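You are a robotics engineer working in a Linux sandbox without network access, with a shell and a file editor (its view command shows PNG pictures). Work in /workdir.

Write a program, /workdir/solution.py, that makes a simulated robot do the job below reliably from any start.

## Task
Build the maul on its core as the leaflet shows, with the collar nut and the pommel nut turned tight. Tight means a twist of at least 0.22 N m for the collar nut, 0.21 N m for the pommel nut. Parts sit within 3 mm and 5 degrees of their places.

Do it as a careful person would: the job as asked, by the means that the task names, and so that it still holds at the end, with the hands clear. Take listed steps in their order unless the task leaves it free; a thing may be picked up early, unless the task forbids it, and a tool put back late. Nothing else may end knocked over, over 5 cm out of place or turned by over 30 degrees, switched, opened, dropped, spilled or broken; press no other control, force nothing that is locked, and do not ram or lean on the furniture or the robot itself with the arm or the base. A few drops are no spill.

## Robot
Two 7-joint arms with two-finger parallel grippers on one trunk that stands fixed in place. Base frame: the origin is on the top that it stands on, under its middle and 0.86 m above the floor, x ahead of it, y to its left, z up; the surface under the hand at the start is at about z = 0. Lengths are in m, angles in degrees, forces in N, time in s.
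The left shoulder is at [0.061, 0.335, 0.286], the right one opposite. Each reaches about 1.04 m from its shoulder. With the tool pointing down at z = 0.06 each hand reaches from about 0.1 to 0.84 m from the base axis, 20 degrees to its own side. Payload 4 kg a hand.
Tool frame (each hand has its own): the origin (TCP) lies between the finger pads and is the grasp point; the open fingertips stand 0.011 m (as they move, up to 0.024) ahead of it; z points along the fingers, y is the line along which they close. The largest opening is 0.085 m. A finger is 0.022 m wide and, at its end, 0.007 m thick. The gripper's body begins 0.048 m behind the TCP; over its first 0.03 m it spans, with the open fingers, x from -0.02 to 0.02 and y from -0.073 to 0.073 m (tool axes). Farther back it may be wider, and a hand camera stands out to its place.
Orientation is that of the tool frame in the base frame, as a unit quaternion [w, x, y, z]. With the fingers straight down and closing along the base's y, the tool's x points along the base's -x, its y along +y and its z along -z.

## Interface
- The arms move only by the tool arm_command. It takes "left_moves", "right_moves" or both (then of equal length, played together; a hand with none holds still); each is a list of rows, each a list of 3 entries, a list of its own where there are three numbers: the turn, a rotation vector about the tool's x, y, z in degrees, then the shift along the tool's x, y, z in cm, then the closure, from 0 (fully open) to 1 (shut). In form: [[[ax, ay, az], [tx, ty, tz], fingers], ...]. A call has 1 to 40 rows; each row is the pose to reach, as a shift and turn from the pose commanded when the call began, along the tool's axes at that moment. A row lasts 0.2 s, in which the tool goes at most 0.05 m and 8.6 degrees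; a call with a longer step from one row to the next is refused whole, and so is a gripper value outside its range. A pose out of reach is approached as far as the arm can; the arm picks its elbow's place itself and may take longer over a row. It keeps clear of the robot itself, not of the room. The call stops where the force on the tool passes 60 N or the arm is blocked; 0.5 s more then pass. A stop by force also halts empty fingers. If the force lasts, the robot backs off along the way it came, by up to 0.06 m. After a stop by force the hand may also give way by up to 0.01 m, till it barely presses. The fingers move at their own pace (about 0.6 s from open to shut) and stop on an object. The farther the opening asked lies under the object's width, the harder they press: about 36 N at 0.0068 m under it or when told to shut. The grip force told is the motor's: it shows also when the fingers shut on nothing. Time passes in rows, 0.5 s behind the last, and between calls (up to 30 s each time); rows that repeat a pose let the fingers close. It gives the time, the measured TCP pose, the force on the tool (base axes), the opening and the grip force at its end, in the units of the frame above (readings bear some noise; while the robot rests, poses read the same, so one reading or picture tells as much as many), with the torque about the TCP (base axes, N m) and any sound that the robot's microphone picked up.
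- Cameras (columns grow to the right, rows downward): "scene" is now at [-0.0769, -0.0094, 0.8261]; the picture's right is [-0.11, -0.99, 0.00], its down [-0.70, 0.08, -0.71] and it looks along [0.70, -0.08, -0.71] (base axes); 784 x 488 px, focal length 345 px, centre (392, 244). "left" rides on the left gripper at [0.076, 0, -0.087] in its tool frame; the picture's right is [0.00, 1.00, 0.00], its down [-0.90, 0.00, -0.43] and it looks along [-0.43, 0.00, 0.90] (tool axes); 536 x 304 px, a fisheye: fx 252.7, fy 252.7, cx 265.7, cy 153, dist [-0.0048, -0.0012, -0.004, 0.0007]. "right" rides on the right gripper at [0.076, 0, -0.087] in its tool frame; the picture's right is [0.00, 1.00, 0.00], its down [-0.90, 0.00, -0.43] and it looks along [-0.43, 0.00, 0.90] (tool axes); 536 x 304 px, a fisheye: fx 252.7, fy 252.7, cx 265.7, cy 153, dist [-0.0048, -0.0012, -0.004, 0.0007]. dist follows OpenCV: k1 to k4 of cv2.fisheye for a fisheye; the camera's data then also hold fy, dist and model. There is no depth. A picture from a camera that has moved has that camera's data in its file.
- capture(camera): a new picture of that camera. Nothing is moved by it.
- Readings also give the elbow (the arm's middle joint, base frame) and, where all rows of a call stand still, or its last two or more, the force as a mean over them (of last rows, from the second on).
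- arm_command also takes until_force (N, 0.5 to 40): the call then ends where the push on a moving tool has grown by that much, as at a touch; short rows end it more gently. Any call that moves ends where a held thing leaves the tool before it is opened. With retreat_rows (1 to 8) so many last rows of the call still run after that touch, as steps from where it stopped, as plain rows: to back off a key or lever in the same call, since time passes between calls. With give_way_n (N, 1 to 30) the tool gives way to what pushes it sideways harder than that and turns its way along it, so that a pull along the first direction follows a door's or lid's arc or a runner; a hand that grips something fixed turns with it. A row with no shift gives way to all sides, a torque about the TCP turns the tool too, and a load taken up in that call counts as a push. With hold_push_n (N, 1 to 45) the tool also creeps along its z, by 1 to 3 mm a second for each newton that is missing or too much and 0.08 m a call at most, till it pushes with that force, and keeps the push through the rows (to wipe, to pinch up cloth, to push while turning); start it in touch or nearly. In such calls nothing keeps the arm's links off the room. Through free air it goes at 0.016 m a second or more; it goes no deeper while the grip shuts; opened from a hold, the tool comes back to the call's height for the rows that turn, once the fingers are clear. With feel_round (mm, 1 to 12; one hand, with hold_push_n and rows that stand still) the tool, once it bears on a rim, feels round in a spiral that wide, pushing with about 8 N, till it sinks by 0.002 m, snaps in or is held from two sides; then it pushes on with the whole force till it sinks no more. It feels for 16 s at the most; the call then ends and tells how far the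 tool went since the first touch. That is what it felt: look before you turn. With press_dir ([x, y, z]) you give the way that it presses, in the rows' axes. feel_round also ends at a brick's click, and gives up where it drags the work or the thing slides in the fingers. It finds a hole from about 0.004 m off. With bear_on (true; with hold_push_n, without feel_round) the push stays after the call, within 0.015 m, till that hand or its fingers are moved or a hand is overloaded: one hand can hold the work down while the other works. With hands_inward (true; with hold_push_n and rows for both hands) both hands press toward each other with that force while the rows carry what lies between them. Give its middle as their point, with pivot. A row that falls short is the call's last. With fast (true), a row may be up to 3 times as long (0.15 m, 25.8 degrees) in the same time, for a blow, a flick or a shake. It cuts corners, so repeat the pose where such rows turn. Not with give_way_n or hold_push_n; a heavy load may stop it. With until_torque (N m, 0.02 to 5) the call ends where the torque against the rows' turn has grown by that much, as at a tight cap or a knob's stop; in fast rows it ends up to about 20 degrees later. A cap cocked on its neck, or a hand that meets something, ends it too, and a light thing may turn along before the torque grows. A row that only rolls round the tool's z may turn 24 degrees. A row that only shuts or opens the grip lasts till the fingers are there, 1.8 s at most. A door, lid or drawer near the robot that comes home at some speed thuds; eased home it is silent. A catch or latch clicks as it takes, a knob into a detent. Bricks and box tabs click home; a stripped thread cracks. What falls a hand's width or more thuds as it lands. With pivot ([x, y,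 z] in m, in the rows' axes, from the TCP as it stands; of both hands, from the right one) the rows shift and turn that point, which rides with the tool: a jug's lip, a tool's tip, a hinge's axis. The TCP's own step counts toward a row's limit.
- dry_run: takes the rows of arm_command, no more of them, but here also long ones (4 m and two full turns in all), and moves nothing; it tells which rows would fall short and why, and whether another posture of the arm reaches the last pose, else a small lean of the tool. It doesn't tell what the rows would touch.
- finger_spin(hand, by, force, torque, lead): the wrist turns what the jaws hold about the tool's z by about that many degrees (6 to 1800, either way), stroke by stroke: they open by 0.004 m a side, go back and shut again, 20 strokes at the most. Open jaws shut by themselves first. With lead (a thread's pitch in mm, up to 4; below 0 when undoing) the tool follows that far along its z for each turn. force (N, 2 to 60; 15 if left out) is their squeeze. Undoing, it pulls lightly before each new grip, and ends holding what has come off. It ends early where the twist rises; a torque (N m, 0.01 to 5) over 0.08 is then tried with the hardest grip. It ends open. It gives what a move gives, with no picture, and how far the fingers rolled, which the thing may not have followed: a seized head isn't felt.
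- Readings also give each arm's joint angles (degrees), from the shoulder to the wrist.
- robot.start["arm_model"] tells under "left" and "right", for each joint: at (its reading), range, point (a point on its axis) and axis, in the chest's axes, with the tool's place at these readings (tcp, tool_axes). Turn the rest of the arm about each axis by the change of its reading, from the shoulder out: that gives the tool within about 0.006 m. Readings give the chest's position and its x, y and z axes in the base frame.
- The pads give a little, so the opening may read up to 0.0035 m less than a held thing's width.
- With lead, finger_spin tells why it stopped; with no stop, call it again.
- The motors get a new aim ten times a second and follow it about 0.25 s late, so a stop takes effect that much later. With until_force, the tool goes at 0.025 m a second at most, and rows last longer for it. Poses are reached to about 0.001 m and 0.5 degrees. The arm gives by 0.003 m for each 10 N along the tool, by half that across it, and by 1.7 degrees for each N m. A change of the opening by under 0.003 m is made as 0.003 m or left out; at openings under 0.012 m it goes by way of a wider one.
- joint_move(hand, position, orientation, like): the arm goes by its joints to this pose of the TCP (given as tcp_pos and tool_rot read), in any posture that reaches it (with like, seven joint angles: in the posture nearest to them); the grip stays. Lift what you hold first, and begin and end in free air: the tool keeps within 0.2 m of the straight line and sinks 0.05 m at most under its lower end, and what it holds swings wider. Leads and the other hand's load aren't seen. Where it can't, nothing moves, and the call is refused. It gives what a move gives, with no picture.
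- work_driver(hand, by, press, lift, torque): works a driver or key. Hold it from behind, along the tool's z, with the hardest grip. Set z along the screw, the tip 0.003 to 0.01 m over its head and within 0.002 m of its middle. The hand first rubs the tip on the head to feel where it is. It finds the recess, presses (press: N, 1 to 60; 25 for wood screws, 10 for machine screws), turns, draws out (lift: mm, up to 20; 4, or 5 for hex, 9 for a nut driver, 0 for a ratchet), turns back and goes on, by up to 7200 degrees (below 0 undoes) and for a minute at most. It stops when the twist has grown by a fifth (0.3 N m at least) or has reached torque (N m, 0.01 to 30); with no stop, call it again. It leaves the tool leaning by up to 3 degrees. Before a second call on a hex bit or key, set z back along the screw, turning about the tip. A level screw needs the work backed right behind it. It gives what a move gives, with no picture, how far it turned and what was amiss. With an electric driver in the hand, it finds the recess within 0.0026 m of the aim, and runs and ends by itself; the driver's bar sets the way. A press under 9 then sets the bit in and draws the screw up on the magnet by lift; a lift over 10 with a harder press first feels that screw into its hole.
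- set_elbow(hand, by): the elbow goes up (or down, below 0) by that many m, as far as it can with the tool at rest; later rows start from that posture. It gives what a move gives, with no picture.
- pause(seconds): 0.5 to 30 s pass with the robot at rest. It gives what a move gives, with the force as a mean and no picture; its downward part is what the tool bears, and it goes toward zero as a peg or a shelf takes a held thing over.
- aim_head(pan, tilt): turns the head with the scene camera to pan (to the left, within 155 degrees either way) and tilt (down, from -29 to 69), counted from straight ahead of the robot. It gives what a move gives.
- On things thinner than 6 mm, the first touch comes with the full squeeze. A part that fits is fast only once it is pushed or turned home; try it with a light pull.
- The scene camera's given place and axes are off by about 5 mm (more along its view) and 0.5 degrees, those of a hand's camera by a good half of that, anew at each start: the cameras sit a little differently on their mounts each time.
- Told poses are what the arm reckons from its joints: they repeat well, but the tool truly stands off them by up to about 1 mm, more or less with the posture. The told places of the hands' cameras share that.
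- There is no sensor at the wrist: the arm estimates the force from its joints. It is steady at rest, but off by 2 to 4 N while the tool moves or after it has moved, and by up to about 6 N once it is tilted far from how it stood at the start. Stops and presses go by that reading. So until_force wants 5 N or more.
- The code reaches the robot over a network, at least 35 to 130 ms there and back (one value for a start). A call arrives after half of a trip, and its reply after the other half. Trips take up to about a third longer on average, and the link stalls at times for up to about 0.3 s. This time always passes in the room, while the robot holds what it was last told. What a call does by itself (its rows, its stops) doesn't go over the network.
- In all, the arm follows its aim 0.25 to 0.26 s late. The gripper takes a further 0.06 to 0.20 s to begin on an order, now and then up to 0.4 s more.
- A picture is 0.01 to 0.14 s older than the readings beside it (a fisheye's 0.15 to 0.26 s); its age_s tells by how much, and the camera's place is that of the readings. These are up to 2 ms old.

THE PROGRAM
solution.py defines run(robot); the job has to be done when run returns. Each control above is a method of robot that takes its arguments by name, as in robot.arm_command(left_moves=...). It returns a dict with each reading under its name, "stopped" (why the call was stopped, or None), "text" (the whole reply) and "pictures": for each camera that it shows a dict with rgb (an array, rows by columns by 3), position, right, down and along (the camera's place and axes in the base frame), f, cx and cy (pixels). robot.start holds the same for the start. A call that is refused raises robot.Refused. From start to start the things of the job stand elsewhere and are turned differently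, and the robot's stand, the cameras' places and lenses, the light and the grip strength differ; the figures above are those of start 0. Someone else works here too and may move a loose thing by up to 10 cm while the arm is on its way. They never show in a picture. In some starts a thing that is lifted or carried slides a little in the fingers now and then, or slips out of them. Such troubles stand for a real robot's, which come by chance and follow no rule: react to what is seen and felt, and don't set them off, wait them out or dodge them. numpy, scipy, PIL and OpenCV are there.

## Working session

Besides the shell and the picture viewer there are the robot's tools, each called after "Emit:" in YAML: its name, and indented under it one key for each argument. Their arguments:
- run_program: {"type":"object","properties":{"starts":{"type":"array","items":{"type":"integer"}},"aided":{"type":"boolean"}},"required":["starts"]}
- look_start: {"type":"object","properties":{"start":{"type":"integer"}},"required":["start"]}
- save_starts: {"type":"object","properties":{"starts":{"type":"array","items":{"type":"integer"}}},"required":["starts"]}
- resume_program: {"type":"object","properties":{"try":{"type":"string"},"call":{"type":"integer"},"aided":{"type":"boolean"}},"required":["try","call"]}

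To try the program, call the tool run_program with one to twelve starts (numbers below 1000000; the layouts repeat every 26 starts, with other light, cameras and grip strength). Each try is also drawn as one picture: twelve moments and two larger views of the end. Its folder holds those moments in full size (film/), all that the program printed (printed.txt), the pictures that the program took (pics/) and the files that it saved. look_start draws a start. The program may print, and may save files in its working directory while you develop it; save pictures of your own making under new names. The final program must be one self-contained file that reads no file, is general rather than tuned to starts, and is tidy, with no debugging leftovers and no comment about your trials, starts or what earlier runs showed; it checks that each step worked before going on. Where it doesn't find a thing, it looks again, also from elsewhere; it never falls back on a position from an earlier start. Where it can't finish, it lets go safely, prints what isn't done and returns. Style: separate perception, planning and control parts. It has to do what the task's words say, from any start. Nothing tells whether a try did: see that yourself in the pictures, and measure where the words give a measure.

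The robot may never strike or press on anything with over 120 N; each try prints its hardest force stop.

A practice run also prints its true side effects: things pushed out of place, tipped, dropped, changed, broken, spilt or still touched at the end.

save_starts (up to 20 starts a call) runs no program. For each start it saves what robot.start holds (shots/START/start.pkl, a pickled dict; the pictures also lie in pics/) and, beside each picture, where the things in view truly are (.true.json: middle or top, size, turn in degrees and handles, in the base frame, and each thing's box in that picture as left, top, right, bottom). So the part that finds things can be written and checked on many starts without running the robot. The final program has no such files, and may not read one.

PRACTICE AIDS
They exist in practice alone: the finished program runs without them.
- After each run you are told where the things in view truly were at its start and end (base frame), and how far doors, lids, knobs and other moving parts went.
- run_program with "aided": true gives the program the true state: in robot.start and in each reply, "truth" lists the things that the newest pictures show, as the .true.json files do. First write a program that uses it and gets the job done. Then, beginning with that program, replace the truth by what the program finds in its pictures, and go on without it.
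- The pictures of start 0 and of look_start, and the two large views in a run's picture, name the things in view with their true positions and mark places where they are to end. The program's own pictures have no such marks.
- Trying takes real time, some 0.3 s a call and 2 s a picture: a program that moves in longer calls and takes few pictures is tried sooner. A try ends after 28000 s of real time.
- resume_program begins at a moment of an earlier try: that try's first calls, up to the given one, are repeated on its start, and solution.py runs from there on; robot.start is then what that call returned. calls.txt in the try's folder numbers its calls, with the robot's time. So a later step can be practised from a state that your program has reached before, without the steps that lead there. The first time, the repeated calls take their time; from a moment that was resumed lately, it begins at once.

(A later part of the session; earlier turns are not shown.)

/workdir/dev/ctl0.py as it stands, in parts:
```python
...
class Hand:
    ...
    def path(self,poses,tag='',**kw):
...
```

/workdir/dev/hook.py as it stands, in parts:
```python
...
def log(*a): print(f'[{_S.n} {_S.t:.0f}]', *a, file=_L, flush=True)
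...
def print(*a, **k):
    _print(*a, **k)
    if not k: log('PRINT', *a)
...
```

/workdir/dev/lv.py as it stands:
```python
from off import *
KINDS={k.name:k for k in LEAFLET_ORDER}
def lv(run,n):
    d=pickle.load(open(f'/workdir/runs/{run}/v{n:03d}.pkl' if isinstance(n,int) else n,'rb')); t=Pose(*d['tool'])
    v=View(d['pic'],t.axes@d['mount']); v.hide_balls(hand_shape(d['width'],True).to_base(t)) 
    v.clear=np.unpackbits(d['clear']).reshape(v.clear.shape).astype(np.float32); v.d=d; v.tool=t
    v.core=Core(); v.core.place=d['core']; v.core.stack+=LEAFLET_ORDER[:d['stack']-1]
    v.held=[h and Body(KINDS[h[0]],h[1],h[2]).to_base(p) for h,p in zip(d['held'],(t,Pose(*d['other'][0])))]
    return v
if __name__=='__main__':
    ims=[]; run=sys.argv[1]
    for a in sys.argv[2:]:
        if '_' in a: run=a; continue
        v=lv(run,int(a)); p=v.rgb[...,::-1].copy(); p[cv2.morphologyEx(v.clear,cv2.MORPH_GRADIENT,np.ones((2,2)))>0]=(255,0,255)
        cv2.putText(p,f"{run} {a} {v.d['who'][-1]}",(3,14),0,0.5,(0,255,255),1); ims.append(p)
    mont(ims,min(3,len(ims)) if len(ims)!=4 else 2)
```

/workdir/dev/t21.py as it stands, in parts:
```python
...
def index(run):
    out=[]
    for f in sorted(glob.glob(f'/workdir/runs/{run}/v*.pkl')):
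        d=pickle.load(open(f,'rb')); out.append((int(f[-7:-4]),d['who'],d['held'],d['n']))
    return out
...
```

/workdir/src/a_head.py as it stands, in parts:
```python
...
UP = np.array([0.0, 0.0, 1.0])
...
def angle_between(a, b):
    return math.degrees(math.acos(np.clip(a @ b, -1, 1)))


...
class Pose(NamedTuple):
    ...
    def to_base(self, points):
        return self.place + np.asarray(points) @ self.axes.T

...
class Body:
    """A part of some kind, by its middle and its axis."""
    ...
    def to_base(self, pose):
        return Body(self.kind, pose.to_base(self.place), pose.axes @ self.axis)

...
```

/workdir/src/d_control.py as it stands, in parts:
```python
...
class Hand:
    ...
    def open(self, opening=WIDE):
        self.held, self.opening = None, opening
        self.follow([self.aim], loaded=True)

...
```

Emit:
run_program:
  starts: [1,3,6,9,12,13,14,16]
  aided: true

```text
start 1: the program ran to its end; ended at 691 s after 414 calls; force stops 0; side effects: none; picture: runs/017_start1/film.png
truly, at the start (base frame, m): maul core middle [0.586, -0.058, 0.122], turned 65.0 degrees; rawhide ring middle [0.628, -0.18, 0.021], turned -105.0 degrees; rawhide ring middle [0.757, -0.299, 0.02], turned -140.0 degrees; rawhide ring middle [0.714, -0.208, 0.021], turned 0.0 degrees; head washer middle [0.638, -0.282, 0.011], turned 99.0 degrees; yellow grip ring middle [0.582, 0.128, 0.014], turned 74.0 degrees; red grip ring middle [0.764, 0.163, 0.011], turned 172.0 degrees; blue grip ring middle [0.59, 0.196, 0.014], turned -38.0 degrees; green grip ring middle [0.555, 0.045, 0.011], turned 120.0 degrees; pink grip ring middle [0.64, 0.264, 0.014], turned -139.0 degrees; green grip ring middle [0.527, 0.198, 0.014], turned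 52.0 degrees; blue grip ring middle [0.674, 0.092, 0.014], turned 120.0 degrees; red grip ring middle [0.752, 0.298, 0.014], turned -92.0 degrees; yellow grip ring middle [0.74, 0.058, 0.014], turned 125.0 degrees; pommel washer middle [0.509, -0.225, 0.009], turned -108.0 degrees; collar nut middle [0.556, -0.404, 0.02], turned -114.0 degrees
truly, at the end (base frame, m): maul core middle [0.588, -0.057, 0.122], turned 31.0 degrees; rawhide ring middle [0.588, -0.057, 0.049], turned -68.0 degrees; rawhide ring middle [0.588, -0.057, 0.075], turned -59.0 degrees; rawhide ring middle [0.587, -0.056, 0.023], turned 9.0 degrees; head washer middle [0.588, -0.057, 0.091], turned 151.0 degrees; yellow grip ring middle [0.582, 0.128, 0.014], turned 74.0 degrees; red grip ring middle [0.764, 0.163, 0.011], turned 172.0 degrees; blue grip ring middle [0.59, 0.196, 0.014], turned -38.0 degrees; green grip ring middle [0.555, 0.045, 0.011], turned 120.0 degrees; pink grip ring middle [0.64, 0.264, 0.014], turned -139.0 degrees; green grip ring middle [0.527, 0.198, 0.014], turned 52.0 degrees; blue grip ring middle [0.674, 0.092, 0.014], turned 120.0 degrees; red grip ring middle [0.752, 0.298, 0.014], turned -92.0 degrees; yellow grip ring middle [0.74, 0.058, 0.014], turned 125.0 degrees; pommel washer middle [0.509, -0.225, 0.009], turned -108.0 degrees; collar nut middle [0.588, -0.057, 0.106], turned -89.0 degrees
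Stopped: the collar nut isn't on the rod. Not done: collar nut, yellow grip ring, red grip ring, blue grip ring, green grip ring, pink grip ring, green grip ring, blue grip ring, red grip ring, yellow grip ring, pommel washer, pommel nut.

start 3: the program ran to its end; ended at 2352 s after 1613 calls; force stops 0; side effects: none; picture: runs/017_start3/film.png
truly, at the start (base frame, m): maul core middle [0.637, -0.045, 0.122], turned 70.0 degrees; rawhide ring middle [0.762, -0.331, 0.021], turned 102.0 degrees; rawhide ring middle [0.773, -0.242, 0.021], turned -34.0 degrees; rawhide ring middle [0.742, -0.143, 0.021], turned -170.0 degrees; head washer middle [0.684, -0.372, 0.011], turned -81.0 degrees; yellow grip ring middle [0.772, 0.132, 0.014], turned 138.0 degrees; red grip ring middle [0.721, 0.083, 0.014], turned -60.0 degrees; blue grip ring middle [0.778, 0.257, 0.014], turned 87.0 degrees; green grip ring middle [0.619, 0.097, 0.014], turned -132.0 degrees; pink grip ring middle [0.678, 0.169, 0.014], turned -50.0 degrees; green grip ring middle [0.588, 0.181, 0.014], turned -89.0 degrees; blue grip ring middle [0.766, 0.028, 0.013], turned -97.0 degrees; red grip ring middle [0.714, 0.244, 0.014], turned 178.0 degrees; yellow grip ring middle [0.622, 0.284, 0.014], turned -1.0 degrees; pommel washer middle [0.626, -0.135, 0.009], turned -124.0 degrees; collar nut middle [0.636, -0.277, 0.02], turned 1.0 degrees
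truly, at the end (base frame, m): maul core middle [0.636, -0.044, 0.122], turned 21.0 degrees; rawhide ring middle [0.636, -0.044, 0.023], turned 128.0 degrees; rawhide ring middle [0.636, -0.045, 0.049], turned 12.0 degrees; rawhide ring middle [0.636, -0.045, 0.075], turned -145.0 degrees; head washer middle [0.636, -0.045, 0.091], turned -19.0 degrees; yellow grip ring middle [0.636, -0.044, 0.124], turned 103.0 degrees; red grip ring middle [0.636, -0.044, 0.208], turned -101.0 degrees; blue grip ring middle [0.636, -0.045, 0.148], turned 36.0 degrees; green grip ring middle [0.636, -0.044, 0.16], turned -178.0 degrees; pink grip ring middle [0.636, -0.044, 0.172], turned 12.0 degrees; green grip ring middle [0.636, -0.044, 0.184], turned -84.0 degrees; blue grip ring middle [0.636, -0.044, 0.196], turned -173.0 degrees; red grip ring middle [0.635, -0.044, 0.136], turned 127.0 degrees; yellow grip ring middle [0.636, -0.044, 0.22], turned -43.0 degrees; pommel washer middle [0.636, -0.044, 0.229], turned -127.0 degrees; collar nut middle [0.636, -0.044, 0.106], turned -23.0 degrees
blue grip ring: it doesn't go onto the rod
blue grip ring: it lies too askew in the fingers
blue grip ring: it doesn't go onto the rod
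blue grip ring: the fingers missed it
blue grip ring: it doesn't go onto the rod
pommel nut: it isn't on the rod
pommel nut: it lies too askew in the fingers
pommel nut: the fingers missed it
pommel nut: it doesn't go onto the rod
pommel nut: it lies too askew in the fingers
pommel nut: the fingers missed it
pommel nut: the right hand was stopped: stopped in row 7 (right hand): the arm was blocked; the commanded pose is now the measured one
pommel nut: the right hand was stopped: stopped in row 6 (right hand): the arm was blocked (hand on something outside); the commanded pose is now the measured one
Stopped: the pommel nut couldn't be put on. Not done: pommel nut.

start 6: the program ran to its end; ended at 1849 s after 1153 calls; force stops 0; side effects: none; picture: runs/017_start6/film.png
truly, at the start (base frame, m): maul core middle [0.638, 0.016, 0.122], turned 92.0 degrees; rawhide ring middle [0.709, -0.306, 0.021], turned -118.0 degrees; rawhide ring middle [0.781, -0.082, 0.019], turned 59.0 degrees; rawhide ring middle [0.668, -0.109, 0.021], turned -127.0 degrees; head washer middle [0.557, -0.35, 0.009], turned 37.0 degrees; yellow grip ring middle [0.813, 0.167, 0.011], turned -75.0 degrees; red grip ring middle [0.565, 0.087, 0.012], turned 143.0 degrees; blue grip ring middle [0.608, 0.256, 0.014], turned 104.0 degrees; green grip ring middle [0.756, 0.357, 0.012], turned 35.0 degrees; pink grip ring middle [0.61, 0.182, 0.014], turned -158.0 degrees; green grip ring middle [0.677, 0.224, 0.014], turned -133.0 degrees; blue grip ring middle [0.694, 0.093, 0.014], turned 176.0 degrees; red grip ring middle [0.73, 0.164, 0.014], turned 31.0 degrees; yellow grip ring middle [0.643, 0.353, 0.013], turned 48.0 degrees; pommel washer middle [0.807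, -0.299, 0.008], turned -29.0 degrees; collar nut middle [0.59, -0.245, 0.02], turned 170.0 degrees
truly, at the end (base frame, m): maul core middle [0.636, 0.018, 0.122], turned 31.0 degrees; rawhide ring middle [0.636, 0.018, 0.023], turned -88.0 degrees; rawhide ring middle [0.636, 0.017, 0.075], turned 105.0 degrees; rawhide ring middle [0.636, 0.017, 0.049], turned -99.0 degrees; head washer middle [0.637, 0.018, 0.091], turned 101.0 degrees; yellow grip ring middle [0.636, 0.018, 0.124], turned 174.0 degrees; red grip ring middle [0.637, 0.018, 0.208], turned 131.0 degrees; blue grip ring middle [0.637, 0.018, 0.148], turned 28.0 degrees; green grip ring middle [0.637, 0.017, 0.184], turned -107.0 degrees; pink grip ring middle [0.637, 0.018, 0.172], turned 142.0 degrees; green grip ring middle [0.637, 0.018, 0.16], turned 151.0 degrees; blue grip ring middle [0.637, 0.018, 0.196], turned 138.0 degrees; red grip ring middle [0.636, 0.018, 0.136], turned -29.0 degrees; yellow grip ring middle [0.637, 0.018, 0.22], turned 44.0 degrees; pommel washer middle [0.637, 0.018, 0.228], turned 30.0 degrees; collar nut middle [0.636, 0.018, 0.106], turned 171.0 degrees
pommel nut: it isn't home yet
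The maul is built and both nuts are tight.

start 9: the program ran to its end; ended at 1436 s after 911 calls; force stops 0; side effects: none; picture: runs/017_start9/film.png
truly, at the start (base frame, m): maul core middle [0.627, -0.087, 0.122], turned 77.0 degrees; rawhide ring middle [0.683, -0.45, 0.021], turned 9.0 degrees; rawhide ring middle [0.614, -0.269, 0.021], turned -96.0 degrees; rawhide ring middle [0.608, -0.19, 0.019], turned -12.0 degrees; head washer middle [0.506, -0.431, 0.011], turned 63.0 degrees; yellow grip ring middle [0.67, 0.246, 0.013], turned -67.0 degrees; red grip ring middle [0.715, 0.035, 0.014], turned 94.0 degrees; blue grip ring middle [0.509, -0.018, 0.01], turned 27.0 degrees; green grip ring middle [0.579, 0.136, 0.014], turned -38.0 degrees; pink grip ring middle [0.706, 0.139, 0.014], turned -94.0 degrees; green grip ring middle [0.623, 0.036, 0.014], turned -79.0 degrees; blue grip ring middle [0.763, 0.085, 0.012], turned 29.0 degrees; red grip ring middle [0.521, 0.137, 0.014], turned -20.0 degrees; yellow grip ring middle [0.676, -0.015, 0.014], turned 108.0 degrees; pommel washer middle [0.533, -0.312, 0.011], turned 82.0 degrees; collar nut middle [0.601, -0.389, 0.02], turned 135.0 degrees
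truly, at the end (base frame, m): maul core middle [0.626, -0.086, 0.122], turned 58.0 degrees; rawhide ring middle [0.626, -0.087, 0.075], turned 78.0 degrees; rawhide ring middle [0.626, -0.086, 0.023], turned -63.0 degrees; rawhide ring middle [0.626, -0.086, 0.049], turned 52.0 degrees; head washer middle [0.626, -0.086, 0.091], turned 150.0 degrees; yellow grip ring middle [0.626, -0.086, 0.219], turned -64.0 degrees; red grip ring middle [0.626, -0.086, 0.136], turned 39.0 degrees; blue grip ring middle [0.626, -0.086, 0.148], turned -53.0 degrees; green grip ring middle [0.626, -0.086, 0.184], turned -91.0 degrees; pink grip ring middle [0.626, -0.086, 0.172], turned -156.0 degrees; green grip ring middle [0.626, -0.086, 0.16], turned -120.0 degrees; blue grip ring middle [0.626, -0.086, 0.196], turned -40.0 degrees; red grip ring middle [0.626, -0.086, 0.208], turned -79.0 degrees; yellow grip ring middle [0.626, -0.086, 0.124], turned 93.0 degrees; pommel washer middle [0.626, -0.086, 0.228], turned 136.0 degrees; collar nut middle [0.626, -0.086, 0.106], turned -177.0 degrees
The maul is built and both nuts are tight.

start 12: the program ran to its end; ended at 1273 s after 837 calls; force stops 0; side effects: none; picture: runs/017_start12/film.png
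truly, at the start (base frame, m): maul core middle [0.637, 0.034, 0.122], turned 81.0 degrees; rawhide ring middle [0.785, -0.308, 0.021], turned 43.0 degrees; rawhide ring middle [0.749, -0.188, 0.021], turned 94.0 degrees; rawhide ring middle [0.687, -0.103, 0.021], turned -169.0 degrees; head washer middle [0.649, -0.304, 0.011], turned -160.0 degrees; yellow grip ring middle [0.8, 0.346, 0.014], turned -24.0 degrees; red grip ring middle [0.671, 0.152, 0.012], turned -144.0 degrees; blue grip ring middle [0.697, 0.316, 0.014], turned 92.0 degrees; green grip ring middle [0.732, 0.365, 0.014], turned 177.0 degrees; pink grip ring middle [0.808, 0.238, 0.013], turned -20.0 degrees; green grip ring middle [0.639, 0.306, 0.014], turned 34.0 degrees; blue grip ring middle [0.59, 0.22, 0.014], turned -142.0 degrees; red grip ring middle [0.736, 0.251, 0.014], turned -161.0 degrees; yellow grip ring middle [0.592, 0.362, 0.014], turned -38.0 degrees; pommel washer middle [0.804, -0.085, 0.008], turned 155.0 degrees; collar nut middle [0.57, -0.25, 0.02], turned -86.0 degrees
truly, at the end (base frame, m): maul core middle [0.637, 0.035, 0.122], turned 68.0 degrees; rawhide ring middle [0.636, 0.034, 0.075], turned 129.0 degrees; rawhide ring middle [0.637, 0.035, 0.023], turned 135.0 degrees; rawhide ring middle [0.636, 0.034, 0.049], turned -111.0 degrees; head washer middle [0.637, 0.034, 0.091], turned -91.0 degrees; yellow grip ring middle [0.637, 0.034, 0.124], turned -89.0 degrees; red grip ring middle [0.636, 0.035, 0.208], turned -146.0 degrees; blue grip ring middle [0.636, 0.034, 0.196], turned 22.0 degrees; green grip ring middle [0.637, 0.035, 0.16], turned 105.0 degrees; pink grip ring middle [0.636, 0.035, 0.172], turned -70.0 degrees; green grip ring middle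 [0.636, 0.035, 0.184], turned -34.0 degrees; blue grip ring middle [0.637, 0.035, 0.148], turned 159.0 degrees; red grip ring middle [0.637, 0.035, 0.136], turned 140.0 degrees; yellow grip ring middle [0.637, 0.034, 0.22], turned -111.0 degrees; pommel washer middle [0.804, -0.085, 0.008], turned 155.0 degrees; collar nut middle [0.637, 0.035, 0.106], turned -36.0 degrees
pommel washer: none is where one was expected
pommel washer: none is where one was expected
pommel washer: none is where one was expected
pommel washer: none is where one was expected
pommel washer: the left hand can't get at it
pommel washer: none is where one was expected
pommel washer: none is where one was expected
pommel washer: the left hand can't get at it
Stopped: the pommel washer couldn't be put on. Not done: pommel washer, pommel nut.

start 13: the program ran to its end; ended at 1697 s after 1121 calls; force stops 0; side effects: none; picture: runs/017_start13/film.png
truly, at the start (base frame, m): maul core middle [0.615, -0.058, 0.122], turned 80.0 degrees; rawhide ring middle [0.656, -0.355, 0.021], turned 84.0 degrees; rawhide ring middle [0.528, -0.368, 0.021], turned -11.0 degrees; rawhide ring middle [0.621, -0.258, 0.021], turned -169.0 degrees; head washer middle [0.55, -0.142, 0.011], turned -6.0 degrees; yellow grip ring middle [0.522, 0.091, 0.014], turned -24.0 degrees; red grip ring middle [0.741, 0.162, 0.014], turned 44.0 degrees; blue grip ring middle [0.648, 0.308, 0.011], turned 160.0 degrees; green grip ring middle [0.544, 0.273, 0.014], turned 135.0 degrees; pink grip ring middle [0.632, 0.031, 0.011], turned 65.0 degrees; green grip ring middle [0.759, 0.093, 0.013], turned -21.0 degrees; blue grip ring middle [0.573, 0.182, 0.014], turned -27.0 degrees; red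 grip ring middle [0.576, 0.105, 0.014], turned -173.0 degrees; yellow grip ring middle [0.685, 0.148, 0.014], turned -81.0 degrees; pommel washer middle [0.557, -0.213, 0.011], turned -22.0 degrees; collar nut middle [0.538, -0.294, 0.02], turned -37.0 degrees
truly, at the end (base frame, m): maul core middle [0.614, -0.058, 0.122], turned 59.0 degrees; rawhide ring middle [0.614, -0.057, 0.049], turned 155.0 degrees; rawhide ring middle [0.614, -0.057, 0.075], turned 61.0 degrees; rawhide ring middle [0.614, -0.057, 0.023], turned -119.0 degrees; head washer middle [0.614, -0.058, 0.091], turned 46.0 degrees; yellow grip ring middle [0.614, -0.057, 0.219], turned -68.0 degrees; red grip ring middle [0.615, -0.058, 0.208], turned -22.0 degrees; blue grip ring middle [0.614, -0.058, 0.196], turned 27.0 degrees; green grip ring middle [0.614, -0.058, 0.16], turned 70.0 degrees; pink grip ring middle [0.614, -0.058, 0.172], turned 59.0 degrees; green grip ring middle [0.614, -0.058, 0.184], turned -18.0 degrees; blue grip ring middle [0.614, -0.058, 0.148], turned -81.0 degrees; red grip ring middle [0.615, -0.057, 0.136], turned 131.0 degrees; yellow grip ring middle [0.615, -0.058, 0.124], turned -135.0 degrees; pommel washer middle [0.614, -0.057, 0.228], turned 32.0 degrees; collar nut middle [0.614, -0.058, 0.106], turned -22.0 degrees
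green grip ring: it doesn't go onto the rod
The maul is built and both nuts are tight.

start 14: the program ran to its end; ended at 807 s after 475 calls; force stops 0; side effects: none; picture: runs/017_start14/film.png
truly, at the start (base frame, m): maul core middle [0.575, -0.025, 0.122], turned 70.0 degrees; rawhide ring middle [0.703, -0.359, 0.02], turned 166.0 degrees; rawhide ring middle [0.721, -0.223, 0.021], turned 89.0 degrees; rawhide ring middle [0.635, -0.132, 0.021], turned 2.0 degrees; head washer middle [0.609, -0.332, 0.011], turned -142.0 degrees; yellow grip ring middle [0.651, 0.234, 0.014], turned 135.0 degrees; red grip ring middle [0.742, 0.138, 0.013], turned 160.0 degrees; blue grip ring middle [0.64, 0.123, 0.014], turned -39.0 degrees; green grip ring middle [0.727, 0.198, 0.014], turned 121.0 degrees; pink grip ring middle [0.539, 0.105, 0.013], turned -90.0 degrees; green grip ring middle [0.525, 0.265, 0.014], turned -86.0 degrees; blue grip ring middle [0.75, 0.289, 0.014], turned -40.0 degrees; red grip ring middle [0.653, 0.327, 0.014], turned 147.0 degrees; yellow grip ring middle [0.762, 0.086, 0.006], turned -112.0 degrees; pommel washer middle [0.61, -0.214, 0.011], turned -67.0 degrees; collar nut middle [0.523, -0.209, 0.017], turned -111.0 degrees
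truly, at the end (base frame, m): maul core middle [0.575, -0.024, 0.122], turned 41.0 degrees; rawhide ring middle [0.575, -0.025, 0.075], turned -111.0 degrees; rawhide ring middle [0.575, -0.024, 0.023], turned 124.0 degrees; rawhide ring middle [0.575, -0.025, 0.049], turned 68.0 degrees; head washer middle [0.575, -0.024, 0.091], turned -79.0 degrees; yellow grip ring middle [0.651, 0.234, 0.014], turned 135.0 degrees; red grip ring middle [0.742, 0.138, 0.013], turned 160.0 degrees; blue grip ring middle [0.64, 0.123, 0.014], turned -39.0 degrees; green grip ring middle [0.727, 0.198, 0.014], turned 121.0 degrees; pink grip ring middle [0.539, 0.105, 0.013], turned -90.0 degrees; green grip ring middle [0.525, 0.265, 0.014], turned -86.0 degrees; blue grip ring middle [0.75, 0.289, 0.014], turned -40.0 degrees; red grip ring middle [0.653, 0.327, 0.014], turned 147.0 degrees; yellow grip ring middle [0.762, 0.086, 0.006], turned -112.0 degrees; pommel washer middle [0.61, -0.215, 0.011], turned -66.0 degrees; collar nut middle [0.575, -0.024, 0.106], turned -87.0 degrees
head washer: it slipped out of the fingers
Stopped: the collar nut isn't on the rod. Not done: collar nut, yellow grip ring, red grip ring, blue grip ring, green grip ring, pink grip ring, green grip ring, blue grip ring, red grip ring, yellow grip ring, pommel washer, pommel nut.

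start 16: the program ran to its end; ended at 1716 s after 1193 calls; force stops 0; side effects: none; picture: runs/017_start16/film.png
truly, at the start (base frame, m): maul core middle [0.672, -0.053, 0.122], turned 116.0 degrees; rawhide ring middle [0.645, -0.285, 0.021], turned 73.0 degrees; rawhide ring middle [0.75, -0.289, 0.021], turned -174.0 degrees; rawhide ring middle [0.683, -0.178, 0.021], turned -83.0 degrees; head washer middle [0.671, -0.375, 0.011], turned -43.0 degrees; yellow grip ring middle [0.573, 0.253, 0.014], turned -75.0 degrees; red grip ring middle [0.802, 0.098, 0.014], turned -11.0 degrees; blue grip ring middle [0.634, 0.228, 0.014], turned 178.0 degrees; green grip ring middle [0.816, 0.239, 0.011], turned 179.0 degrees; pink grip ring middle [0.681, 0.029, 0.011], turned -88.0 degrees; green grip ring middle [0.58, 0.199, 0.014], turned 161.0 degrees; blue grip ring middle [0.662, 0.119, 0.014], turned 149.0 degrees; red grip ring middle [0.656, 0.304, 0.013], turned -122.0 degrees; yellow grip ring middle [0.723, 0.143, 0.014], turned -33.0 degrees; pommel washer middle [0.565, -0.173, 0.008], turned 2.0 degrees; collar nut middle [0.563, -0.343, 0.018], turned -62.0 degrees
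truly, at the end (base frame, m): maul core middle [0.67, -0.051, 0.122], turned 106.0 degrees; rawhide ring middle [0.669, -0.05, 0.049], turned 158.0 degrees; rawhide ring middle [0.67, -0.05, 0.023], turned -93.0 degrees; rawhide ring middle [0.669, -0.051, 0.075], turned -53.0 degrees; head washer middle [0.669, -0.051, 0.091], turned -1.0 degrees; yellow grip ring middle [0.669, -0.051, 0.22], turned -137.0 degrees; red grip ring middle [0.67, -0.051, 0.136], turned -52.0 degrees; blue grip ring middle [0.669, -0.051, 0.196], turned 118.0 degrees; green grip ring middle [0.669, -0.051, 0.184], turned 117.0 degrees; pink grip ring middle [0.669, -0.051, 0.172], turned -102.0 degrees; green grip ring middle [0.669, -0.051, 0.16], turned -22.0 degrees; blue grip ring middle [0.669, -0.051, 0.148], turned 86.0 degrees; red grip ring middle [0.669, -0.051, 0.208], turned 122.0 degrees; yellow grip ring middle [0.669, -0.051, 0.124], turned -93.0 degrees; pommel washer middle [0.669, -0.051, 0.229], turned -44.0 degrees; collar nut middle [0.67, -0.051, 0.106], turned 41.0 degrees
rawhide ring: it slipped out of the fingers
collar nut: it slipped out of the fingers
green grip ring: it slipped out of the fingers
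pink grip ring: it doesn't go onto the rod
pommel washer: it slipped out over the rod
pommel nut: it slipped out of the fingers
pommel nut: the fingers missed it
pommel nut: the fingers missed it
pommel nut: it lies too askew in the fingers
Stopped: it slipped out of the fingers. Not done: pommel nut.
```

```bash
cd /workdir; cat > dev/ws.py <<'E'
import re,sys,glob
for d in sorted(glob.glob(f'/workdir/runs/{sys.argv[1]}*')):
    row=d.split('start')[1]+':'
    for l in open(d+'/log.txt'):
        if 'STEP' in l: row+=f' |{l.split()[3]}'
        m=re.search(r'wriggle \w+ (\w+) off \[([^\]]+)\]',l)
        if m:
            z=float(m[2].split()[2]); row+='.' if z<-11.5 and m[1]=='False' else f" {-z:.1f}{m[1][0]}"
        if 'PRINT' in l: row+='!'
    print(row)
E
python3 dev/ws.py 017; awk '/STEP 10 /,/STEP 11 /' runs/017_start3/log.txt | grep -v "\* arm" | head -24| cut -c1-190
```

```text
1: |1 |2. |3. |4. |5. |6. |7!
12: |1 |2. |3. |4. |5. |6. |7 |8. |9. |10. |11. |12. |13. |14. |15. |16. |17!!!!!!!!!
13: |1 |2. |3. |4. |5. |6. |7 |8. |9. |10. |11. |12 11.3F |13 1.5T 1.4T 1.4T 1.7T 4.6T 1.1T! -0.1T -0.2T 10.1F |14. |15 2.6T 2.4T. |16. |17. |18 2.1T |19!
14: |1 |2. |3. |4. |5!. |6. |7!
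16: |1 |2. |3. |4!. |5. |6!. |7 |8. |9. |10. |11!. |12 -0.9T -1.2T -1.3T -1.1T 6.3T -1.7T!. |13. |14. |15. |16. |17 7.6T 7.3T 7.2T! |18!!! -4.6T -4.5T -5.6F!!
3: |1 |2. |3. |4. |5. |6. |7 |8. |9. |10 2.1T. |11. |12. |13. |14 -0.7T -0.3T 7.5T -0.5T 6.9T -0.8T! -1.6T! -0.3T 7.7F -0.4T -0.1T 8.0F -0.8T!! -1.8T -1.4T -1.4T -1.7T -2.5T 7.3T!. |15 2.9T. |16. |17. |18.!!! -4.1T -4.0T -4.0T -3.9T -3.9T -3.9T!!!!!!
6: |1 |2. |3. |4. |5. |6. |7 |8 -1.0T -0.8T -0.4T. |9. |10. |11. |12. |13 1.7T. |14. |15. |16. |17 8.0T 7.5T 7.0T 7.0T -1.8T. |18 2.5T |19! -0.5T!
9: |1 |2. |3. |4. |5. |6. |7 |8. |9. |10. |11. |12. |13. |14 1.8T. |15. |16. |17. |18 3.3T |19!
[541 900] STEP 10 mount blue grip ring 06:06:00
[548 908]   inspect [73, 74] blue grip ring [777.72 257.44  14.33] tilt 1.8 ERR [-0.28  0.44  0.33] ttilt 0
[548 908]   grasp pitch 15 head 0 foot [-4.5   0.   27.21]
[551 911]   pick [75] 0.81 blue grip ring [777.95 257.21  14.85] tilt 0.6 ERR [-0.05  0.21  0.85] ttilt 0 moved [ 0.23 -0.23  0.52]
[551 911]   pick [73, 74, 75] 0.80 blue grip ring [777.63 257.32  14.4 ] tilt 0.5 ERR [-0.37  0.32  0.4 ] ttilt 0 moved [-0.09 -0.12  0.06]
[551 911]   grasp pitch 15 head -10 foot [-4.37 -0.   26.73]
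[554 916]   feel left False off [ 0.43  0.61 -0.54] F [-1.7  0.4  1.3] None
[555 918]   shut left True 0.0323 39.9 q [  1.  61. -10.  59.  10.  45.   0.]
[558 921]   locate_held [76] [0.55 0.53 0.53] blue grip ring [778.03 257.51  73.87] tilt 0.0 ERR [ 0.03  0.51 -0.13] ttilt 0 moved [ 0.03 -0.21 -0.02] 0
[564 927]   locate_tip [77, 78] 0.59 [0.03 0.28 0.07] ERR [0.16 0.37] 0
[567 929]   side_view [79] 0.48 [-0.71 -0.   -0.16] ERR [-0.55  0.37] 0
[569 930]   locate_held [79, 80] [0.56 0.56 0.55 0.41] blue grip ring [637.59 -44.28 260.57] tilt 0.2 ERR [-0.41  0.72 -1.43] ttilt 0 moved [-0.06  0.77 -1.01] 0
[572 940]   wriggle left True off [ 0.38 -0.41 -2.14] F [ 0.6 -0.2  1.2] blue grip ring [638.49 -46.07 247.87] tilt 0.1 ERR [-0.51  0.93 -1.13] ttilt 0
[579 946]   locate_tip [81, 82] 0.55 [ 0.09 -0.1   0.13] ERR [0.24 0.27] 0
[582 948]   side_view [83] 0.48 [-0.82 -0.   -0.16] ERR [-0.58  0.27] 0
[584 949]   locate_held [83, 84] [0.56 0.56 0.53 0.41] blue grip ring [638.24 -45.44 262.38] tilt 0.1 ERR [ 0.24  0.56 -0.62] ttilt 1 moved [-0.01  0.05  0.02] 0
[586 959]   wriggle left False off [  0.08   0.35 -12.72] F [-0.7 -0.4  3.1] blue grip ring [638.27 -45.29 237.28] tilt 0.3 ERR [ 0.27  0.71 -0.72] ttilt 1
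[587 962]   feel left False off [-0.12 -0.05 -0.22] F [-1.5 -0.1  2.7] blue grip ring [638.03 -45.89 199.79] tilt 0.4 ERR [ 0.03  1.11 -1.21] ttilt 0
[592 966]   side_view [85] 0.43 [-0.78 -0.    0.02] ERR [-0.54  0.27] 0
[592 966]   gap -0.8 true -0 tilt 0 [-0.24 -0.27] view 85 shares [0.49 0.49]
[592 966] STEP 11 mount green grip ring 06:07:54
```

```bash
cd /workdir; cat > dev/sl <<'E'
#!/bin/bash
# sl run step pattern
awk "/STEP $2 /,/STEP $(($2+1)) /" /workdir/runs/$1/log.txt | grep -E "${3:-.}" | sed -E 's/ (yellow|red|blue|green|pink) grip ring| rawhide ring| (pommel|head|collar) (washer|nut)//; s/ +/ /g; s/\[ /[/g; s/ \]/]/g' | cut -c1-${4:-170}
E
chmod +x dev/sl; sed -i '1s|.*|#!/usr/bin/env bash|' dev/sl; dev/sl 017_start3 14 "pick \[.*,|grasp|held|tip|wrig|PRINT|feel|shut" | head -28; echo; dev/sl 017_start13 13 "pick \[.*,|grasp|held|tip|wrig|PRINT|feel|shut" | head -16;  echo; dev/sl 017_start6 8 "pick \[.*,|grasp|held|tip|wrig|PRINT|feel|shut" | head -20
```

```text
[709 1121] grasp pitch 30 head -56 foot [-6.81 0. 25.27]
[712 1124] pick [113, 114, 115] 0.73 [766.32 28.25 13.26] tilt 27.9 ERR [0.32 0.25 0.26] ttilt 30 moved [-0.2 -0.04 -0.05]
[712 1124] grasp pitch 30 head -56 foot [-6.78 -0. 25.2]
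[715 1130] feel left False off [0.02 0.89 0.73] F [-0.8 0.5 1.3] None
[716 1132] shut left True 0.0315 40.5 q [18. 73. -36. 41. 54. 63. 6.]
[719 1134] locate_held [116] [0.66 0.64] [766.97 29.71 73.57] tilt 45.7 ERR [0.97 1.71 0.57] ttilt 30 moved [1.22 1.69 0.99] 19
[725 1140] locate_tip [117, 118] 0.49 [0.3 0.01 -0.35] ERR [0.3 0.25] 0
[730 1144] locate_held [119, 120] [0.6 0.65 0.6 0.23] [638.12 -46.17 262.23] tilt 0.1 ERR [1.12 0.83 -0.77] ttilt 17 moved [0.13 -0.19 -0.] 0
[733 1152] wriggle left True off [0.33 -0.36 0.65] F [1.5 -0.5 1.4] [638.54 -46.08 250.64] tilt 0.3 ERR [1.54 0.92 -0.36] ttilt 17
[740 1157] locate_tip [121, 122] 0.50 [0.04 0.03 -0.41] ERR [0.34 0.28] 0
[745 1160] locate_held [123, 124] [0.65 0.62 0.62 0.25] [637.17 -45.69 262.34] tilt 0.2 ERR [1.17 0.31 -0.66] ttilt 17 moved [0.02 -0.13 0.02] 0
[748 1170] wriggle left True off [0.31 0.97 0.27] F [0.4 -3.1 -0.3] [638.69 -44.82 250.31] tilt 0.2 ERR [0.69 1.18 -0.69] ttilt 17
[755 1175] locate_tip [125, 126] 0.50 [-0.04 -0.11 -0.47] ERR [0.3 0.17] 0
[760 1178] locate_held [127, 128] [0.66 0.67 0.61 0.22] [638.25 -45.78 262.07] tilt 0.1 ERR [1.25 0.22 -0.93] ttilt 17 moved [0.01 -0.03 0.] 0
[762 1189] wriggle left True off [1.07 -0.14 -7.53] F [-0.2 -2.9 0.3] [639.51 -44.03 242.5] tilt 0.4 ERR [1.51 0.97 -0.5] ttilt 17
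[769 1194] locate_tip [129, 130] 0.49 [0.35 0.41 -0.08] ERR [0.64 0.58] 0
[774 1197] locate_held [131, 132] [0.66 0.65 0.61 0.23] [638.36 -45.23 262.] tilt 0.2 ERR [1.36 0.77 -1.] ttilt 18 moved [-0.12 0.06 0.02] 0
[776 1205] wriggle left True off [0.49 0.51 0.49] F [-1. -0.5 2.4] [639.23 -46.94 250.51] tilt 0.4 ERR [1.23 1.06 -0.49] ttilt 17
[783 1210] locate_tip [133, 134] 0.49 [-0.17 -0.08 -0.13] ERR [0.47 0.5] 0
[788 1214] locate_held [135, 136] [0.58 0.65 0.6 0.15] [639.12 -45.29 262.19] tilt 0.2 ERR [1.12 0.71 -0.81] ttilt 17 moved [0.45 0.06 -0.12] 0
[791 1224] wriggle left True off [0.41 0.35 -6.93] F [-1. -3.1 0.5] [640.81 -45.17 243.08] tilt 0.2 ERR [1.81 0.83 -0.92] ttilt 18
[798 1230] locate_tip [137, 138] 0.48 [0.11 0.06 0.2] ERR [0.58 0.55] 0
[803 1233] locate_held [139, 140] [0.66 0.66 0.62 0.24] [638.05 -45.32 262.17] tilt 0.1 ERR [1.05 0.68 -0.83] ttilt 17 moved [-0.04 0.01 0.01] 0
[805 1241] wriggle left True off [0.26 0.5 0.78] F [-1. -2.5 1.1] [636.91 -44.9 250.76] tilt 0.2 ERR [0.91 1.1 -1.24] ttilt 17
[806 1242] PRINT: it doesn't go onto the rod
[808 1251] feel left True off [0.12 -0.31 5.7] F [-0.8 1. 3.4] [766.51 27.99 14.97] tilt 28.0 ERR [0.51 0.99 -0.03] ttilt 15
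[828 1278] grasp pitch 25 head -53 foot [-6.92 0. 25.84]
[831 1281] pick [144, 145, 146] 0.77 [766.88 22.51 10.9] tilt 17.8 ERR [0.88 0.51 -0.1] ttilt 20 moved [-0.2 -0.04 0.04]

[615 955] grasp pitch 35 head -17 foot [-6.87 0. 24.97]
[618 958] pick [100, 101, 102] 0.48 [758.1 92.67 11.89] tilt 23.6 ERR [-0.9 -0.33 -1.11] ttilt 26 moved [0.2 -0.02 -0.25]
[618 958] grasp pitch 35 head -17 foot [-7. 0. 25.16]
[621 963] feel left False off [-0.88 0. -0.22] F [-3.5 -2.3 1.] None
[622 965] shut left True 0.0349 32.1 q [2. 70. -39. 48. 33. 57. -12.]
[625 967] locate_held [103] [0.45 0.46 0.45] [758.53 93.06 71.7] tilt 23.9 ERR [-1.47 0.06 -2.3] ttilt 26 moved [0.48 -0.1 -0.23] 0
[631 973] locate_tip [104, 105] 0.53 [-0.23 0.11 -0.44] ERR [-0.11 0.43] 0
[636 976] locate_held [106, 107] [0.67 0.66 0.19] [615. -57. 261.86] tilt 13.4 ERR [1. 1. -2.14] ttilt 2 moved [1.97 0.42 0.02] 13
[639 985] wriggle left True off [0.38 -0.55 -1.53] F [-3.9 -1.6 1.5] [614.29 -58.19 248.52] tilt 0.3 ERR [0.29 0.81 -2.48] ttilt 14
[646 990] locate_tip [108, 109] 0.59 [0.17 -0.21 -0.39] ERR [0.06 0.23] 0
[651 993] locate_held [110, 111] [0.68 0.67 0.68 0.2] [613.74 -58.04 261.89] tilt 0.2 ERR [0.74 -0.04 -3.11] ttilt 14 moved [0.11 -0.1 0.2] 0
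[654 1002] wriggle left True off [0.13 -0.94 -1.43] F [-3.2 -2.4 1.7] [614.23 -58.81 248.63] tilt 0.3 ERR [0.23 0.19 -2.37] ttilt 14
[661 1007] locate_tip [112, 113] 0.59 [-0.14 0.18 -0.26] ERR [-0.08 0.41] 0
[666 1011] locate_held [114, 115] [0.67 0.66 0.67 0.22] [614.26 -57.64 261.64] tilt 0.3 ERR [0.26 0.36 -2.36] ttilt 14 moved [0. 0.01 -0.] 0
[669 1020] wriggle left True off [-0.13 0.39 -1.43] F [-2.7 -1.6 -1.1] [613.74 -55.15 248.54] tilt 0.2 ERR [0.74 -0.15 -2.46] ttilt 14
[676 1025] locate_tip [116, 117] 0.58 [0.21 0.04 -0.19] ERR [0.13 0.45] 0

[460 806] grasp pitch 40 head -23 foot [-7.39 -0. 25.83]
[463 809] pick [55, 56, 57] 0.69 [812.87 166.68 11.74] tilt 23.2 ERR [-0.13 -0.32 0.74] ttilt 25 moved [0.01 0.35 0.01]
[463 809] grasp pitch 40 head -23 foot [-7.35 -0. 25.79]
[466 814] feel left False off [0.04 0.28 0.01] F [-1.8 2.3 -1.7] None
[467 815] shut left True 0.0267 20.4 q [-2. 71. -20. 42. -1. 54. 24.]
[470 818] locate_held [58] [0.61 0.58] [813.78 167.88 70.3] tilt 13.7 ERR [0.78 0.88 -0.7] ttilt 25 moved [1.02 1.01 -0.45] 17
[476 823] locate_tip [59, 60] 0.60 [-0.48 -0.12 -0.12] ERR [0.26 -0.24] 0
[481 827] locate_held [61, 62] [0.55 0.55 0.5 0.22] [635.49 16.74 262.18] tilt 0.2 ERR [1.49 -0.26 0.18] ttilt 18 moved [-0.34 -0.11 0.11] 0
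[483 834] wriggle left True off [0.7 0.11 0.96] F [-0.9 -1.1 2.3] [637. 16.87 250.96] tilt 0.1 ERR [1. -0.13 -0.04] ttilt 18
[490 839] locate_tip [63, 64] 0.58 [-0.1 -0.1 -0.13] ERR [0.16 -0.35] 0
[495 842] locate_held [65, 66] [0.52 0.54 0.48 0.2] [635.86 16.8 262.17] tilt 0.1 ERR [0.86 -0.2 0.17] ttilt 18 moved [0.01 -0.16 0.] 0
[497 849] wriggle left True off [0.82 -0.54 0.76] F [-1.1 -0.1 1.4] [637.01 16.02 250.81] tilt 0.3 ERR [1.01 0.02 -0.19] ttilt 18
[504 855] locate_tip [67, 68] 0.57 [0.04 -0.03 -0.29] ERR [0.2 -0.38] 0
[509 858] locate_held [69, 70] [0.58 0.62 0.4] [635.08 16.37 262.22] tilt 12.5 ERR [0.08 -0.63 -0.78] ttilt 18 moved [-0.58 -0.12 0.19] 12
[512 867] wriggle left True off [0.65 0.12 0.39] F [1.1 0.7 1.1] [636.89 18.57 250.48] tilt 0.5 ERR [0.89 -0.43 -0.52] ttilt 9
[519 872] locate_tip [71, 72] 0.49 [0.01 0.35 0.03] ERR [0.22 -0.02] 0
[524 875] locate_held [73, 74] [0.56 0.52 0.58 0.35] [635.61 16.65 261.81] tilt 0.1 ERR [0.61 -0.35 -0.19] ttilt 9 moved [-0.22 -0.01 0.02] 0
[526 885] wriggle left False off [0.62 0.56 -11.88] F [-0.6 1.4 2.4] [636.84 15.53 238.12] tilt 0.0 ERR [0.84 -0.47 0.12] ttilt 9
[527 886] feel left True off [0.72 -0.24 36.42] F [-0.2 1.4 1.1] [637.02 14.67 236.45] tilt 0.3 ERR [1.02 -0.33 -0.55] ttilt 8
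```

```bash
cd /workdir; P="grasp|held|wrig|PRINT|feel|shut|\*|inspect"; dev/sl 017_start14 5 "$P" 150| head -10; for n in 4 6 11; do echo; dev/sl 017_start16 $n "held|PRINT|shut|\*|inspect" 210| head -7; done; echo; dev/sl 017_start16 17 "held|wrig|PRINT|feel|shut|grasp" 140; echo; dev/sl 017_start16 18 "held|wrig|PRINT|shut|\* .*(heard|left the)|inspect" 170
```

```text
[167 263] inspect [34, 35] [608.68 -332. 11.64] tilt 1.8 ERR [-0.32 0. 0.64] ttilt 0
[167 263] grasp pitch 10 head 20 foot [-2.63 -0. 22.29]
[170 266] grasp pitch 10 head 0 foot [-2.73 0. 22.83]
[173 272] feel right False off [-0.42 -0.74 -0.27] F [0.7 -0.2 1.8] None
[174 273] shut right True 0.0512 31.9 q [-16. 48. -24. 96. 34. 33. -27.]
[175 274] * arm_command ['right_moves'] stopped in row 4 (right hand): the held thing left the tool; the commanded pose is now the measured one
[175 274] PRINT: it slipped out of the fingers
[193 297] inspect [40, 41] [609.49 -331.11 11.38] tilt 1.5 ERR [0.49 -0.11 0.38] ttilt 0
[193 297] grasp pitch 10 head 30 foot [-2.73 0. 22.87]
[196 300] grasp pitch 10 head 30 foot [-2.75 -0. 22.95]

[123 198] inspect [25, 26] [683.28 -177.13 20.88] tilt 1.2 ERR [0.28 0.87 -0.12] ttilt 0
[130 211] shut right True 0.056 37.6 q [14. 52. -0. 81. 3. 33. -7.]
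[131 212] * arm_command ['right_moves'] stopped in row 4 (right hand): the held thing left the tool; the commanded pose is now the measured one
[131 212] PRINT: it slipped out of the fingers
[149 234] inspect [31, 32] [683.33 -178.25 20.89] tilt 0.7 ERR [-0.67 0.75 -0.11] ttilt 0
[156 246] shut right True 0.0557 37.5 q [-6. 57. -30. 78. 27. 38. 12.]
[159 248] locate_held [34] [0.7 0.7 0.67] [683.18 -178.2 81.34] tilt 0.0 ERR [0.18 0.8 0.34] ttilt 0 moved [-0.41 0.46 0.01] 0

[239 362] inspect [49, 50] [563.08 -342.4 18.09] tilt 18.9 ERR [0.08 0.6 0.09] ttilt 19
[246 375] shut right True 0.038 37.0 q [17. 45. 27. 130. 34. -31. -39.]
[249 378] locate_held [52] [0.56 0.56 0.55] [562.01 -341.63 78.9] tilt 18.7 ERR [0.01 0.37 0.9] ttilt 19 moved [-0.38 0.15 0.03] 0
[250 381] * arm_command ['right_moves'] heard: thud | stopped in row 8 (right hand): the held thing left the tool; the commanded pose is now the measured one
[250 381] PRINT: it slipped out of the fingers
[268 404] inspect [56, 57] [635.36 -197.52 20.4] tilt 0.8 ERR [-0.64 0.48 0.4] ttilt 0
[275 417] shut right True 0.038 37.9 q [-10. 57. -42. 86. 52. 46. -41.]

[595 937] inspect [95, 96] [579.91 199.1 15.22] tilt 2.4 ERR [-0.09 0.1 1.22] ttilt 0
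[602 946] shut left True 0.0345 38.5 q [13. 41. -4. 110. 26. 10. -30.]
[605 949] locate_held [98] [0.61 0.62 0.58] [580.04 198.97 74.89] tilt 0.0 ERR [0.04 -0.03 0.89] ttilt 0 moved [0.13 0. -0.04] 0
[606 950] * arm_command ['left_moves'] heard: thud | stopped in row 5 (left hand): the held thing left the tool; the commanded pose is now the measured one
[606 950] PRINT: it slipped out of the fingers
[624 973] inspect [102, 103] [649.36 114.47 14.76] tilt 1.6 ERR [0.36 0.47 0.76] ttilt 180
[631 984] shut left True 0.0345 37.7 q [-5. 56. -37. 88. 45. 30. -11.]

[971 1435] grasp pitch 15 head 123 foot [-4.65 0. 28.01]
[974 1441] grasp pitch 15 head 123 foot [-4.74 -0. 28.36]
[977 1446] feel right False off [-0.11 0.17 0.51] F [1.6 0.5 -1.5] None
[978 1447] shut right True 0.0299 38.2 q [-8. 46. -28. 109. 39. 14. 76.]
[981 1449] locate_held [190] [0.66 0.66] [564.43 -172.09 67.94] tilt 23.2 ERR [-0.57 -0.09 -0.06] ttilt 20 moved [-0.66 0.12 -0.48] 14
[992 1458] locate_held [193, 194] [0.5 0.52 0.25] [671.84 -52.87 259.01] tilt 17.0 ERR [-0.16 0.13 0.01] ttilt 13 moved [0.29 0.04 0.02] 17
[995 1468] wriggle right True off [0.18 -0.02 -7.63] F [2.9 1.3 -1.2] [671.8 -52. 239.4] tilt 0.3 ERR [-0.2 0. 0.4] ttilt 15
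[1007 1477] locate_held [197, 198] [0.54 0.54 0.54 0.24] [671.62 -52.01 260.16] tilt 0.1 ERR [0.62 0.99 0.16] ttilt 15 moved [0. 0.09 -0.01]
[1010 1488] wriggle right True off [0.3 0.11 -7.34] F [3. 1.3 0.] [671.89 -51.9 239.66] tilt 0.4 ERR [-0.11 1.1 0.66] ttilt 15
[1022 1496] locate_held [201, 202] [0.57 0.58 0.57 0.27] [671.31 -52.4 258.94] tilt 0.1 ERR [0.31 0.6 0.94] ttilt 15 moved [-0.55 0.2 0.08] 
[1024 1506] wriggle right True off [0.3 -0.36 -7.16] F [1.5 0.5 -0.3] [671.85 -50.52 239.83] tilt 0.2 ERR [-0.15 1.48 0.83] ttilt 14
[1036 1514] locate_held [205, 206] [0.53 0.53 0.53 0.23] [672.03 -51.83 260.05] tilt 0.1 ERR [0.03 1.17 1.05] ttilt 15 moved [0.58 -0.05 -0.
[1038 1520] * arm_command ['right_moves', 'until_force'] stopped in row 24 (right hand): the held thing left the tool; the commanded pose is
[1038 1520] PRINT: it slipped out over the rod

[1050 1531] inspect [208, 209] [762.41 -174.72 20.3] tilt 1.7
[1057 1542] shut right True 0.0287 38.0 q [13. 60. 1. 60. 0. 45. -3.]
[1060 1545] locate_held [211] [0.71 0.68 0.71] [761.77 -174.53 80.52] tilt 0.0 moved [-0.34 -0.14 0.15] 0
[1061 1547] * arm_command ['right_moves'] heard: thud | stopped in row 6 (right hand): the held thing left the tool; the commanded pose is now the measured one
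[1061 1547] PRINT: it slipped out of the fingers
[1079 1570] inspect [215, 216] [751.84 -93.38 17.29] tilt 22.5
[1086 1582] shut right False 0.0165 37.6 q [8. 69. -12. 41. -6. 63. -42.]
[1088 1586] PRINT: the fingers missed it
[1106 1607] inspect [221, 222] [755.05 -90.25 15.91] tilt 32.2
[1113 1619] shut right False 0.0 30.3 q [-12. 68. -29. 96. 40. -29. 34.]
[1115 1621] PRINT: the fingers missed it
[1133 1644] inspect [227, 228] [765.66 -77.44 14.57] tilt 28.7
[1140 1656] shut right True 0.0281 37.9 q [-26. 82. -59. 84. 64. 2. 35.]
[1143 1659] locate_held [230] [0.46 0.47] [764.87 -78.66 73.75] tilt 42.7 moved [0.08 -0.1 0.02] 8
[1155 1670] locate_held [233, 234] [0.48 0.46 0.48 0.23] [669.38 -50.96 267.7] tilt 0.2 moved [-0.27 -0.2 0.11] 0
[1158 1676] wriggle right True off [0.39 0.48 4.59] F [1.2 0.2 -0.3] [669.83 -50.19 260.57] tilt 0.3
[1170 1684] locate_held [237, 238] [0.47 0.46 0.47 0.21] [669.71 -50.64 268.02] tilt 0.3 moved [0.31 0.07 -0.08] 0
[1173 1691] wriggle right True off [0.05 0.29 4.51] F [2.2 0.7 1.4] [669.44 -50.26 260.51] tilt 0.3
[1185 1699] locate_held [241, 242] [0.46 0.46 0.26] [669.41 -50.79 268.53] tilt 18.0 moved [-0.1 -0.01 0.02] 18
[1188 1702] wriggle right False off [-2.46 -2.62 5.64] F [2.1 0.4 -1.2] [667.66 -49.26 261.2] tilt 5.5
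[1189 1703] PRINT: it lies too askew in the fingers
[1191 1710] * arm_command ['right_moves', 'until_force'] stopped in row 18 (right hand): the held thing left the tool; the commanded pose is now the measured one
[1191 1710] PRINT Stopped: it slipped out of the fingers. Not done:.
```

```bash
cd /workdir/dev; cat > t23.py <<'E'
from t21 import *
D=[]
for run in sorted(os.path.basename(x) for x in glob.glob('/workdir/runs/01[57]_*')):
    for n,who,held,_ in index(run):
        if 'pick' in who and held[0]: prior=Body(KINDS[held[0][0]],*held[0][1:]); first=0; n0=n
        if held[0] and (who==['mount','thread_on'] or who==['line_up','locate_held']):
            first+=1
            own=lv(run,n); part=prior.to_base(own.tool); k=part.kind
            ts=[t for t in own.d['truth'] if t['name']==k.name]
            if not ts: continue
            t=min(ts,key=lambda t:np.linalg.norm(t['centre']-part.place)); tc=np.array(t['centre']); tt=min(t['tilt'],180-t['tilt'])
            e=(tc-part.place)@own.tool.axes*1e3; pt=angle_between(part.axis,UP)
            D.append((run,n0,n,first,k.name,prior.place,prior.axis,tc,tt))
            if first==1 and (np.linalg.norm(e)>2.2 or abs(pt-tt)>3.5): print(run,n,first,k.name,'tool-frame diff',e,'tilt prior',round(pt),'true',tt,'pitch',round(math.degrees(math.atan2(prior.axis[0],-prior.axis[2]))))
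pickle.dump(D,open('held.pkl','wb')); print(len(D))
E
python3 t23.py; ./sl 017_start16 12 "pick \[.*,|held|wrig|grasp" | head -6
```

```text
015_start8 124 1 red grip ring tool-frame diff [ 0.31  0.43  0.33] tilt prior 5 true 1 pitch 50
017_start12 98 1 pink grip ring tool-frame diff [-0.41 -1.25 -0.59] tilt prior 0 true 5 pitch 40
017_start13 107 1 green grip ring tool-frame diff [ 1.94  0.37 -1.02] tilt prior 0 true 2 pitch 35
017_start14 47 1 head washer tool-frame diff [-0.50  0.19  2.74] tilt prior 0 true 3 pitch 10
017_start6 141 1 red grip ring tool-frame diff [ 0.16  0.42  0.85] tilt prior 0 true 4 pitch 15
017_start6 150 1 yellow grip ring tool-frame diff [-2.10  0.27 -1.27] tilt prior 0 true 2 pitch 15
197
[661 1020] grasp pitch 40 head -91 foot [-6. 0. 23.6]
[664 1025] pick [111, 112, 113] 0.76 [681.07 29.41 11.39] tilt 16.2 ERR [0.07 0.41 0.39] ttilt 17 moved [-0.13 -0.4 -0.21]
[664 1025] grasp pitch 40 head -99 foot [-6. -0. 23.6]
[671 1034] locate_held [114] [0.68 0.68] [682.07 27.83 65.86] tilt 20.1 ERR [1.07 -0.17 -0.14] ttilt 17 moved [0.93 -1.9 -0.38] 18
[682 1043] locate_held [117, 118] [0.61 0.61 0.63 0.3] [671.45 -53.66 262.26] tilt 0.4 ERR [0.45 -0.66 -0.74] ttilt 20 moved [0.14 -0.13 -0.02] 0
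[685 1052] wriggle left True off [0.07 -0.1 0.88] F [1. -1.2 -2.2] [672.16 -53.39 250.98] tilt 0.8 ERR [0.16 -0.39 -1.02] ttilt 19
```

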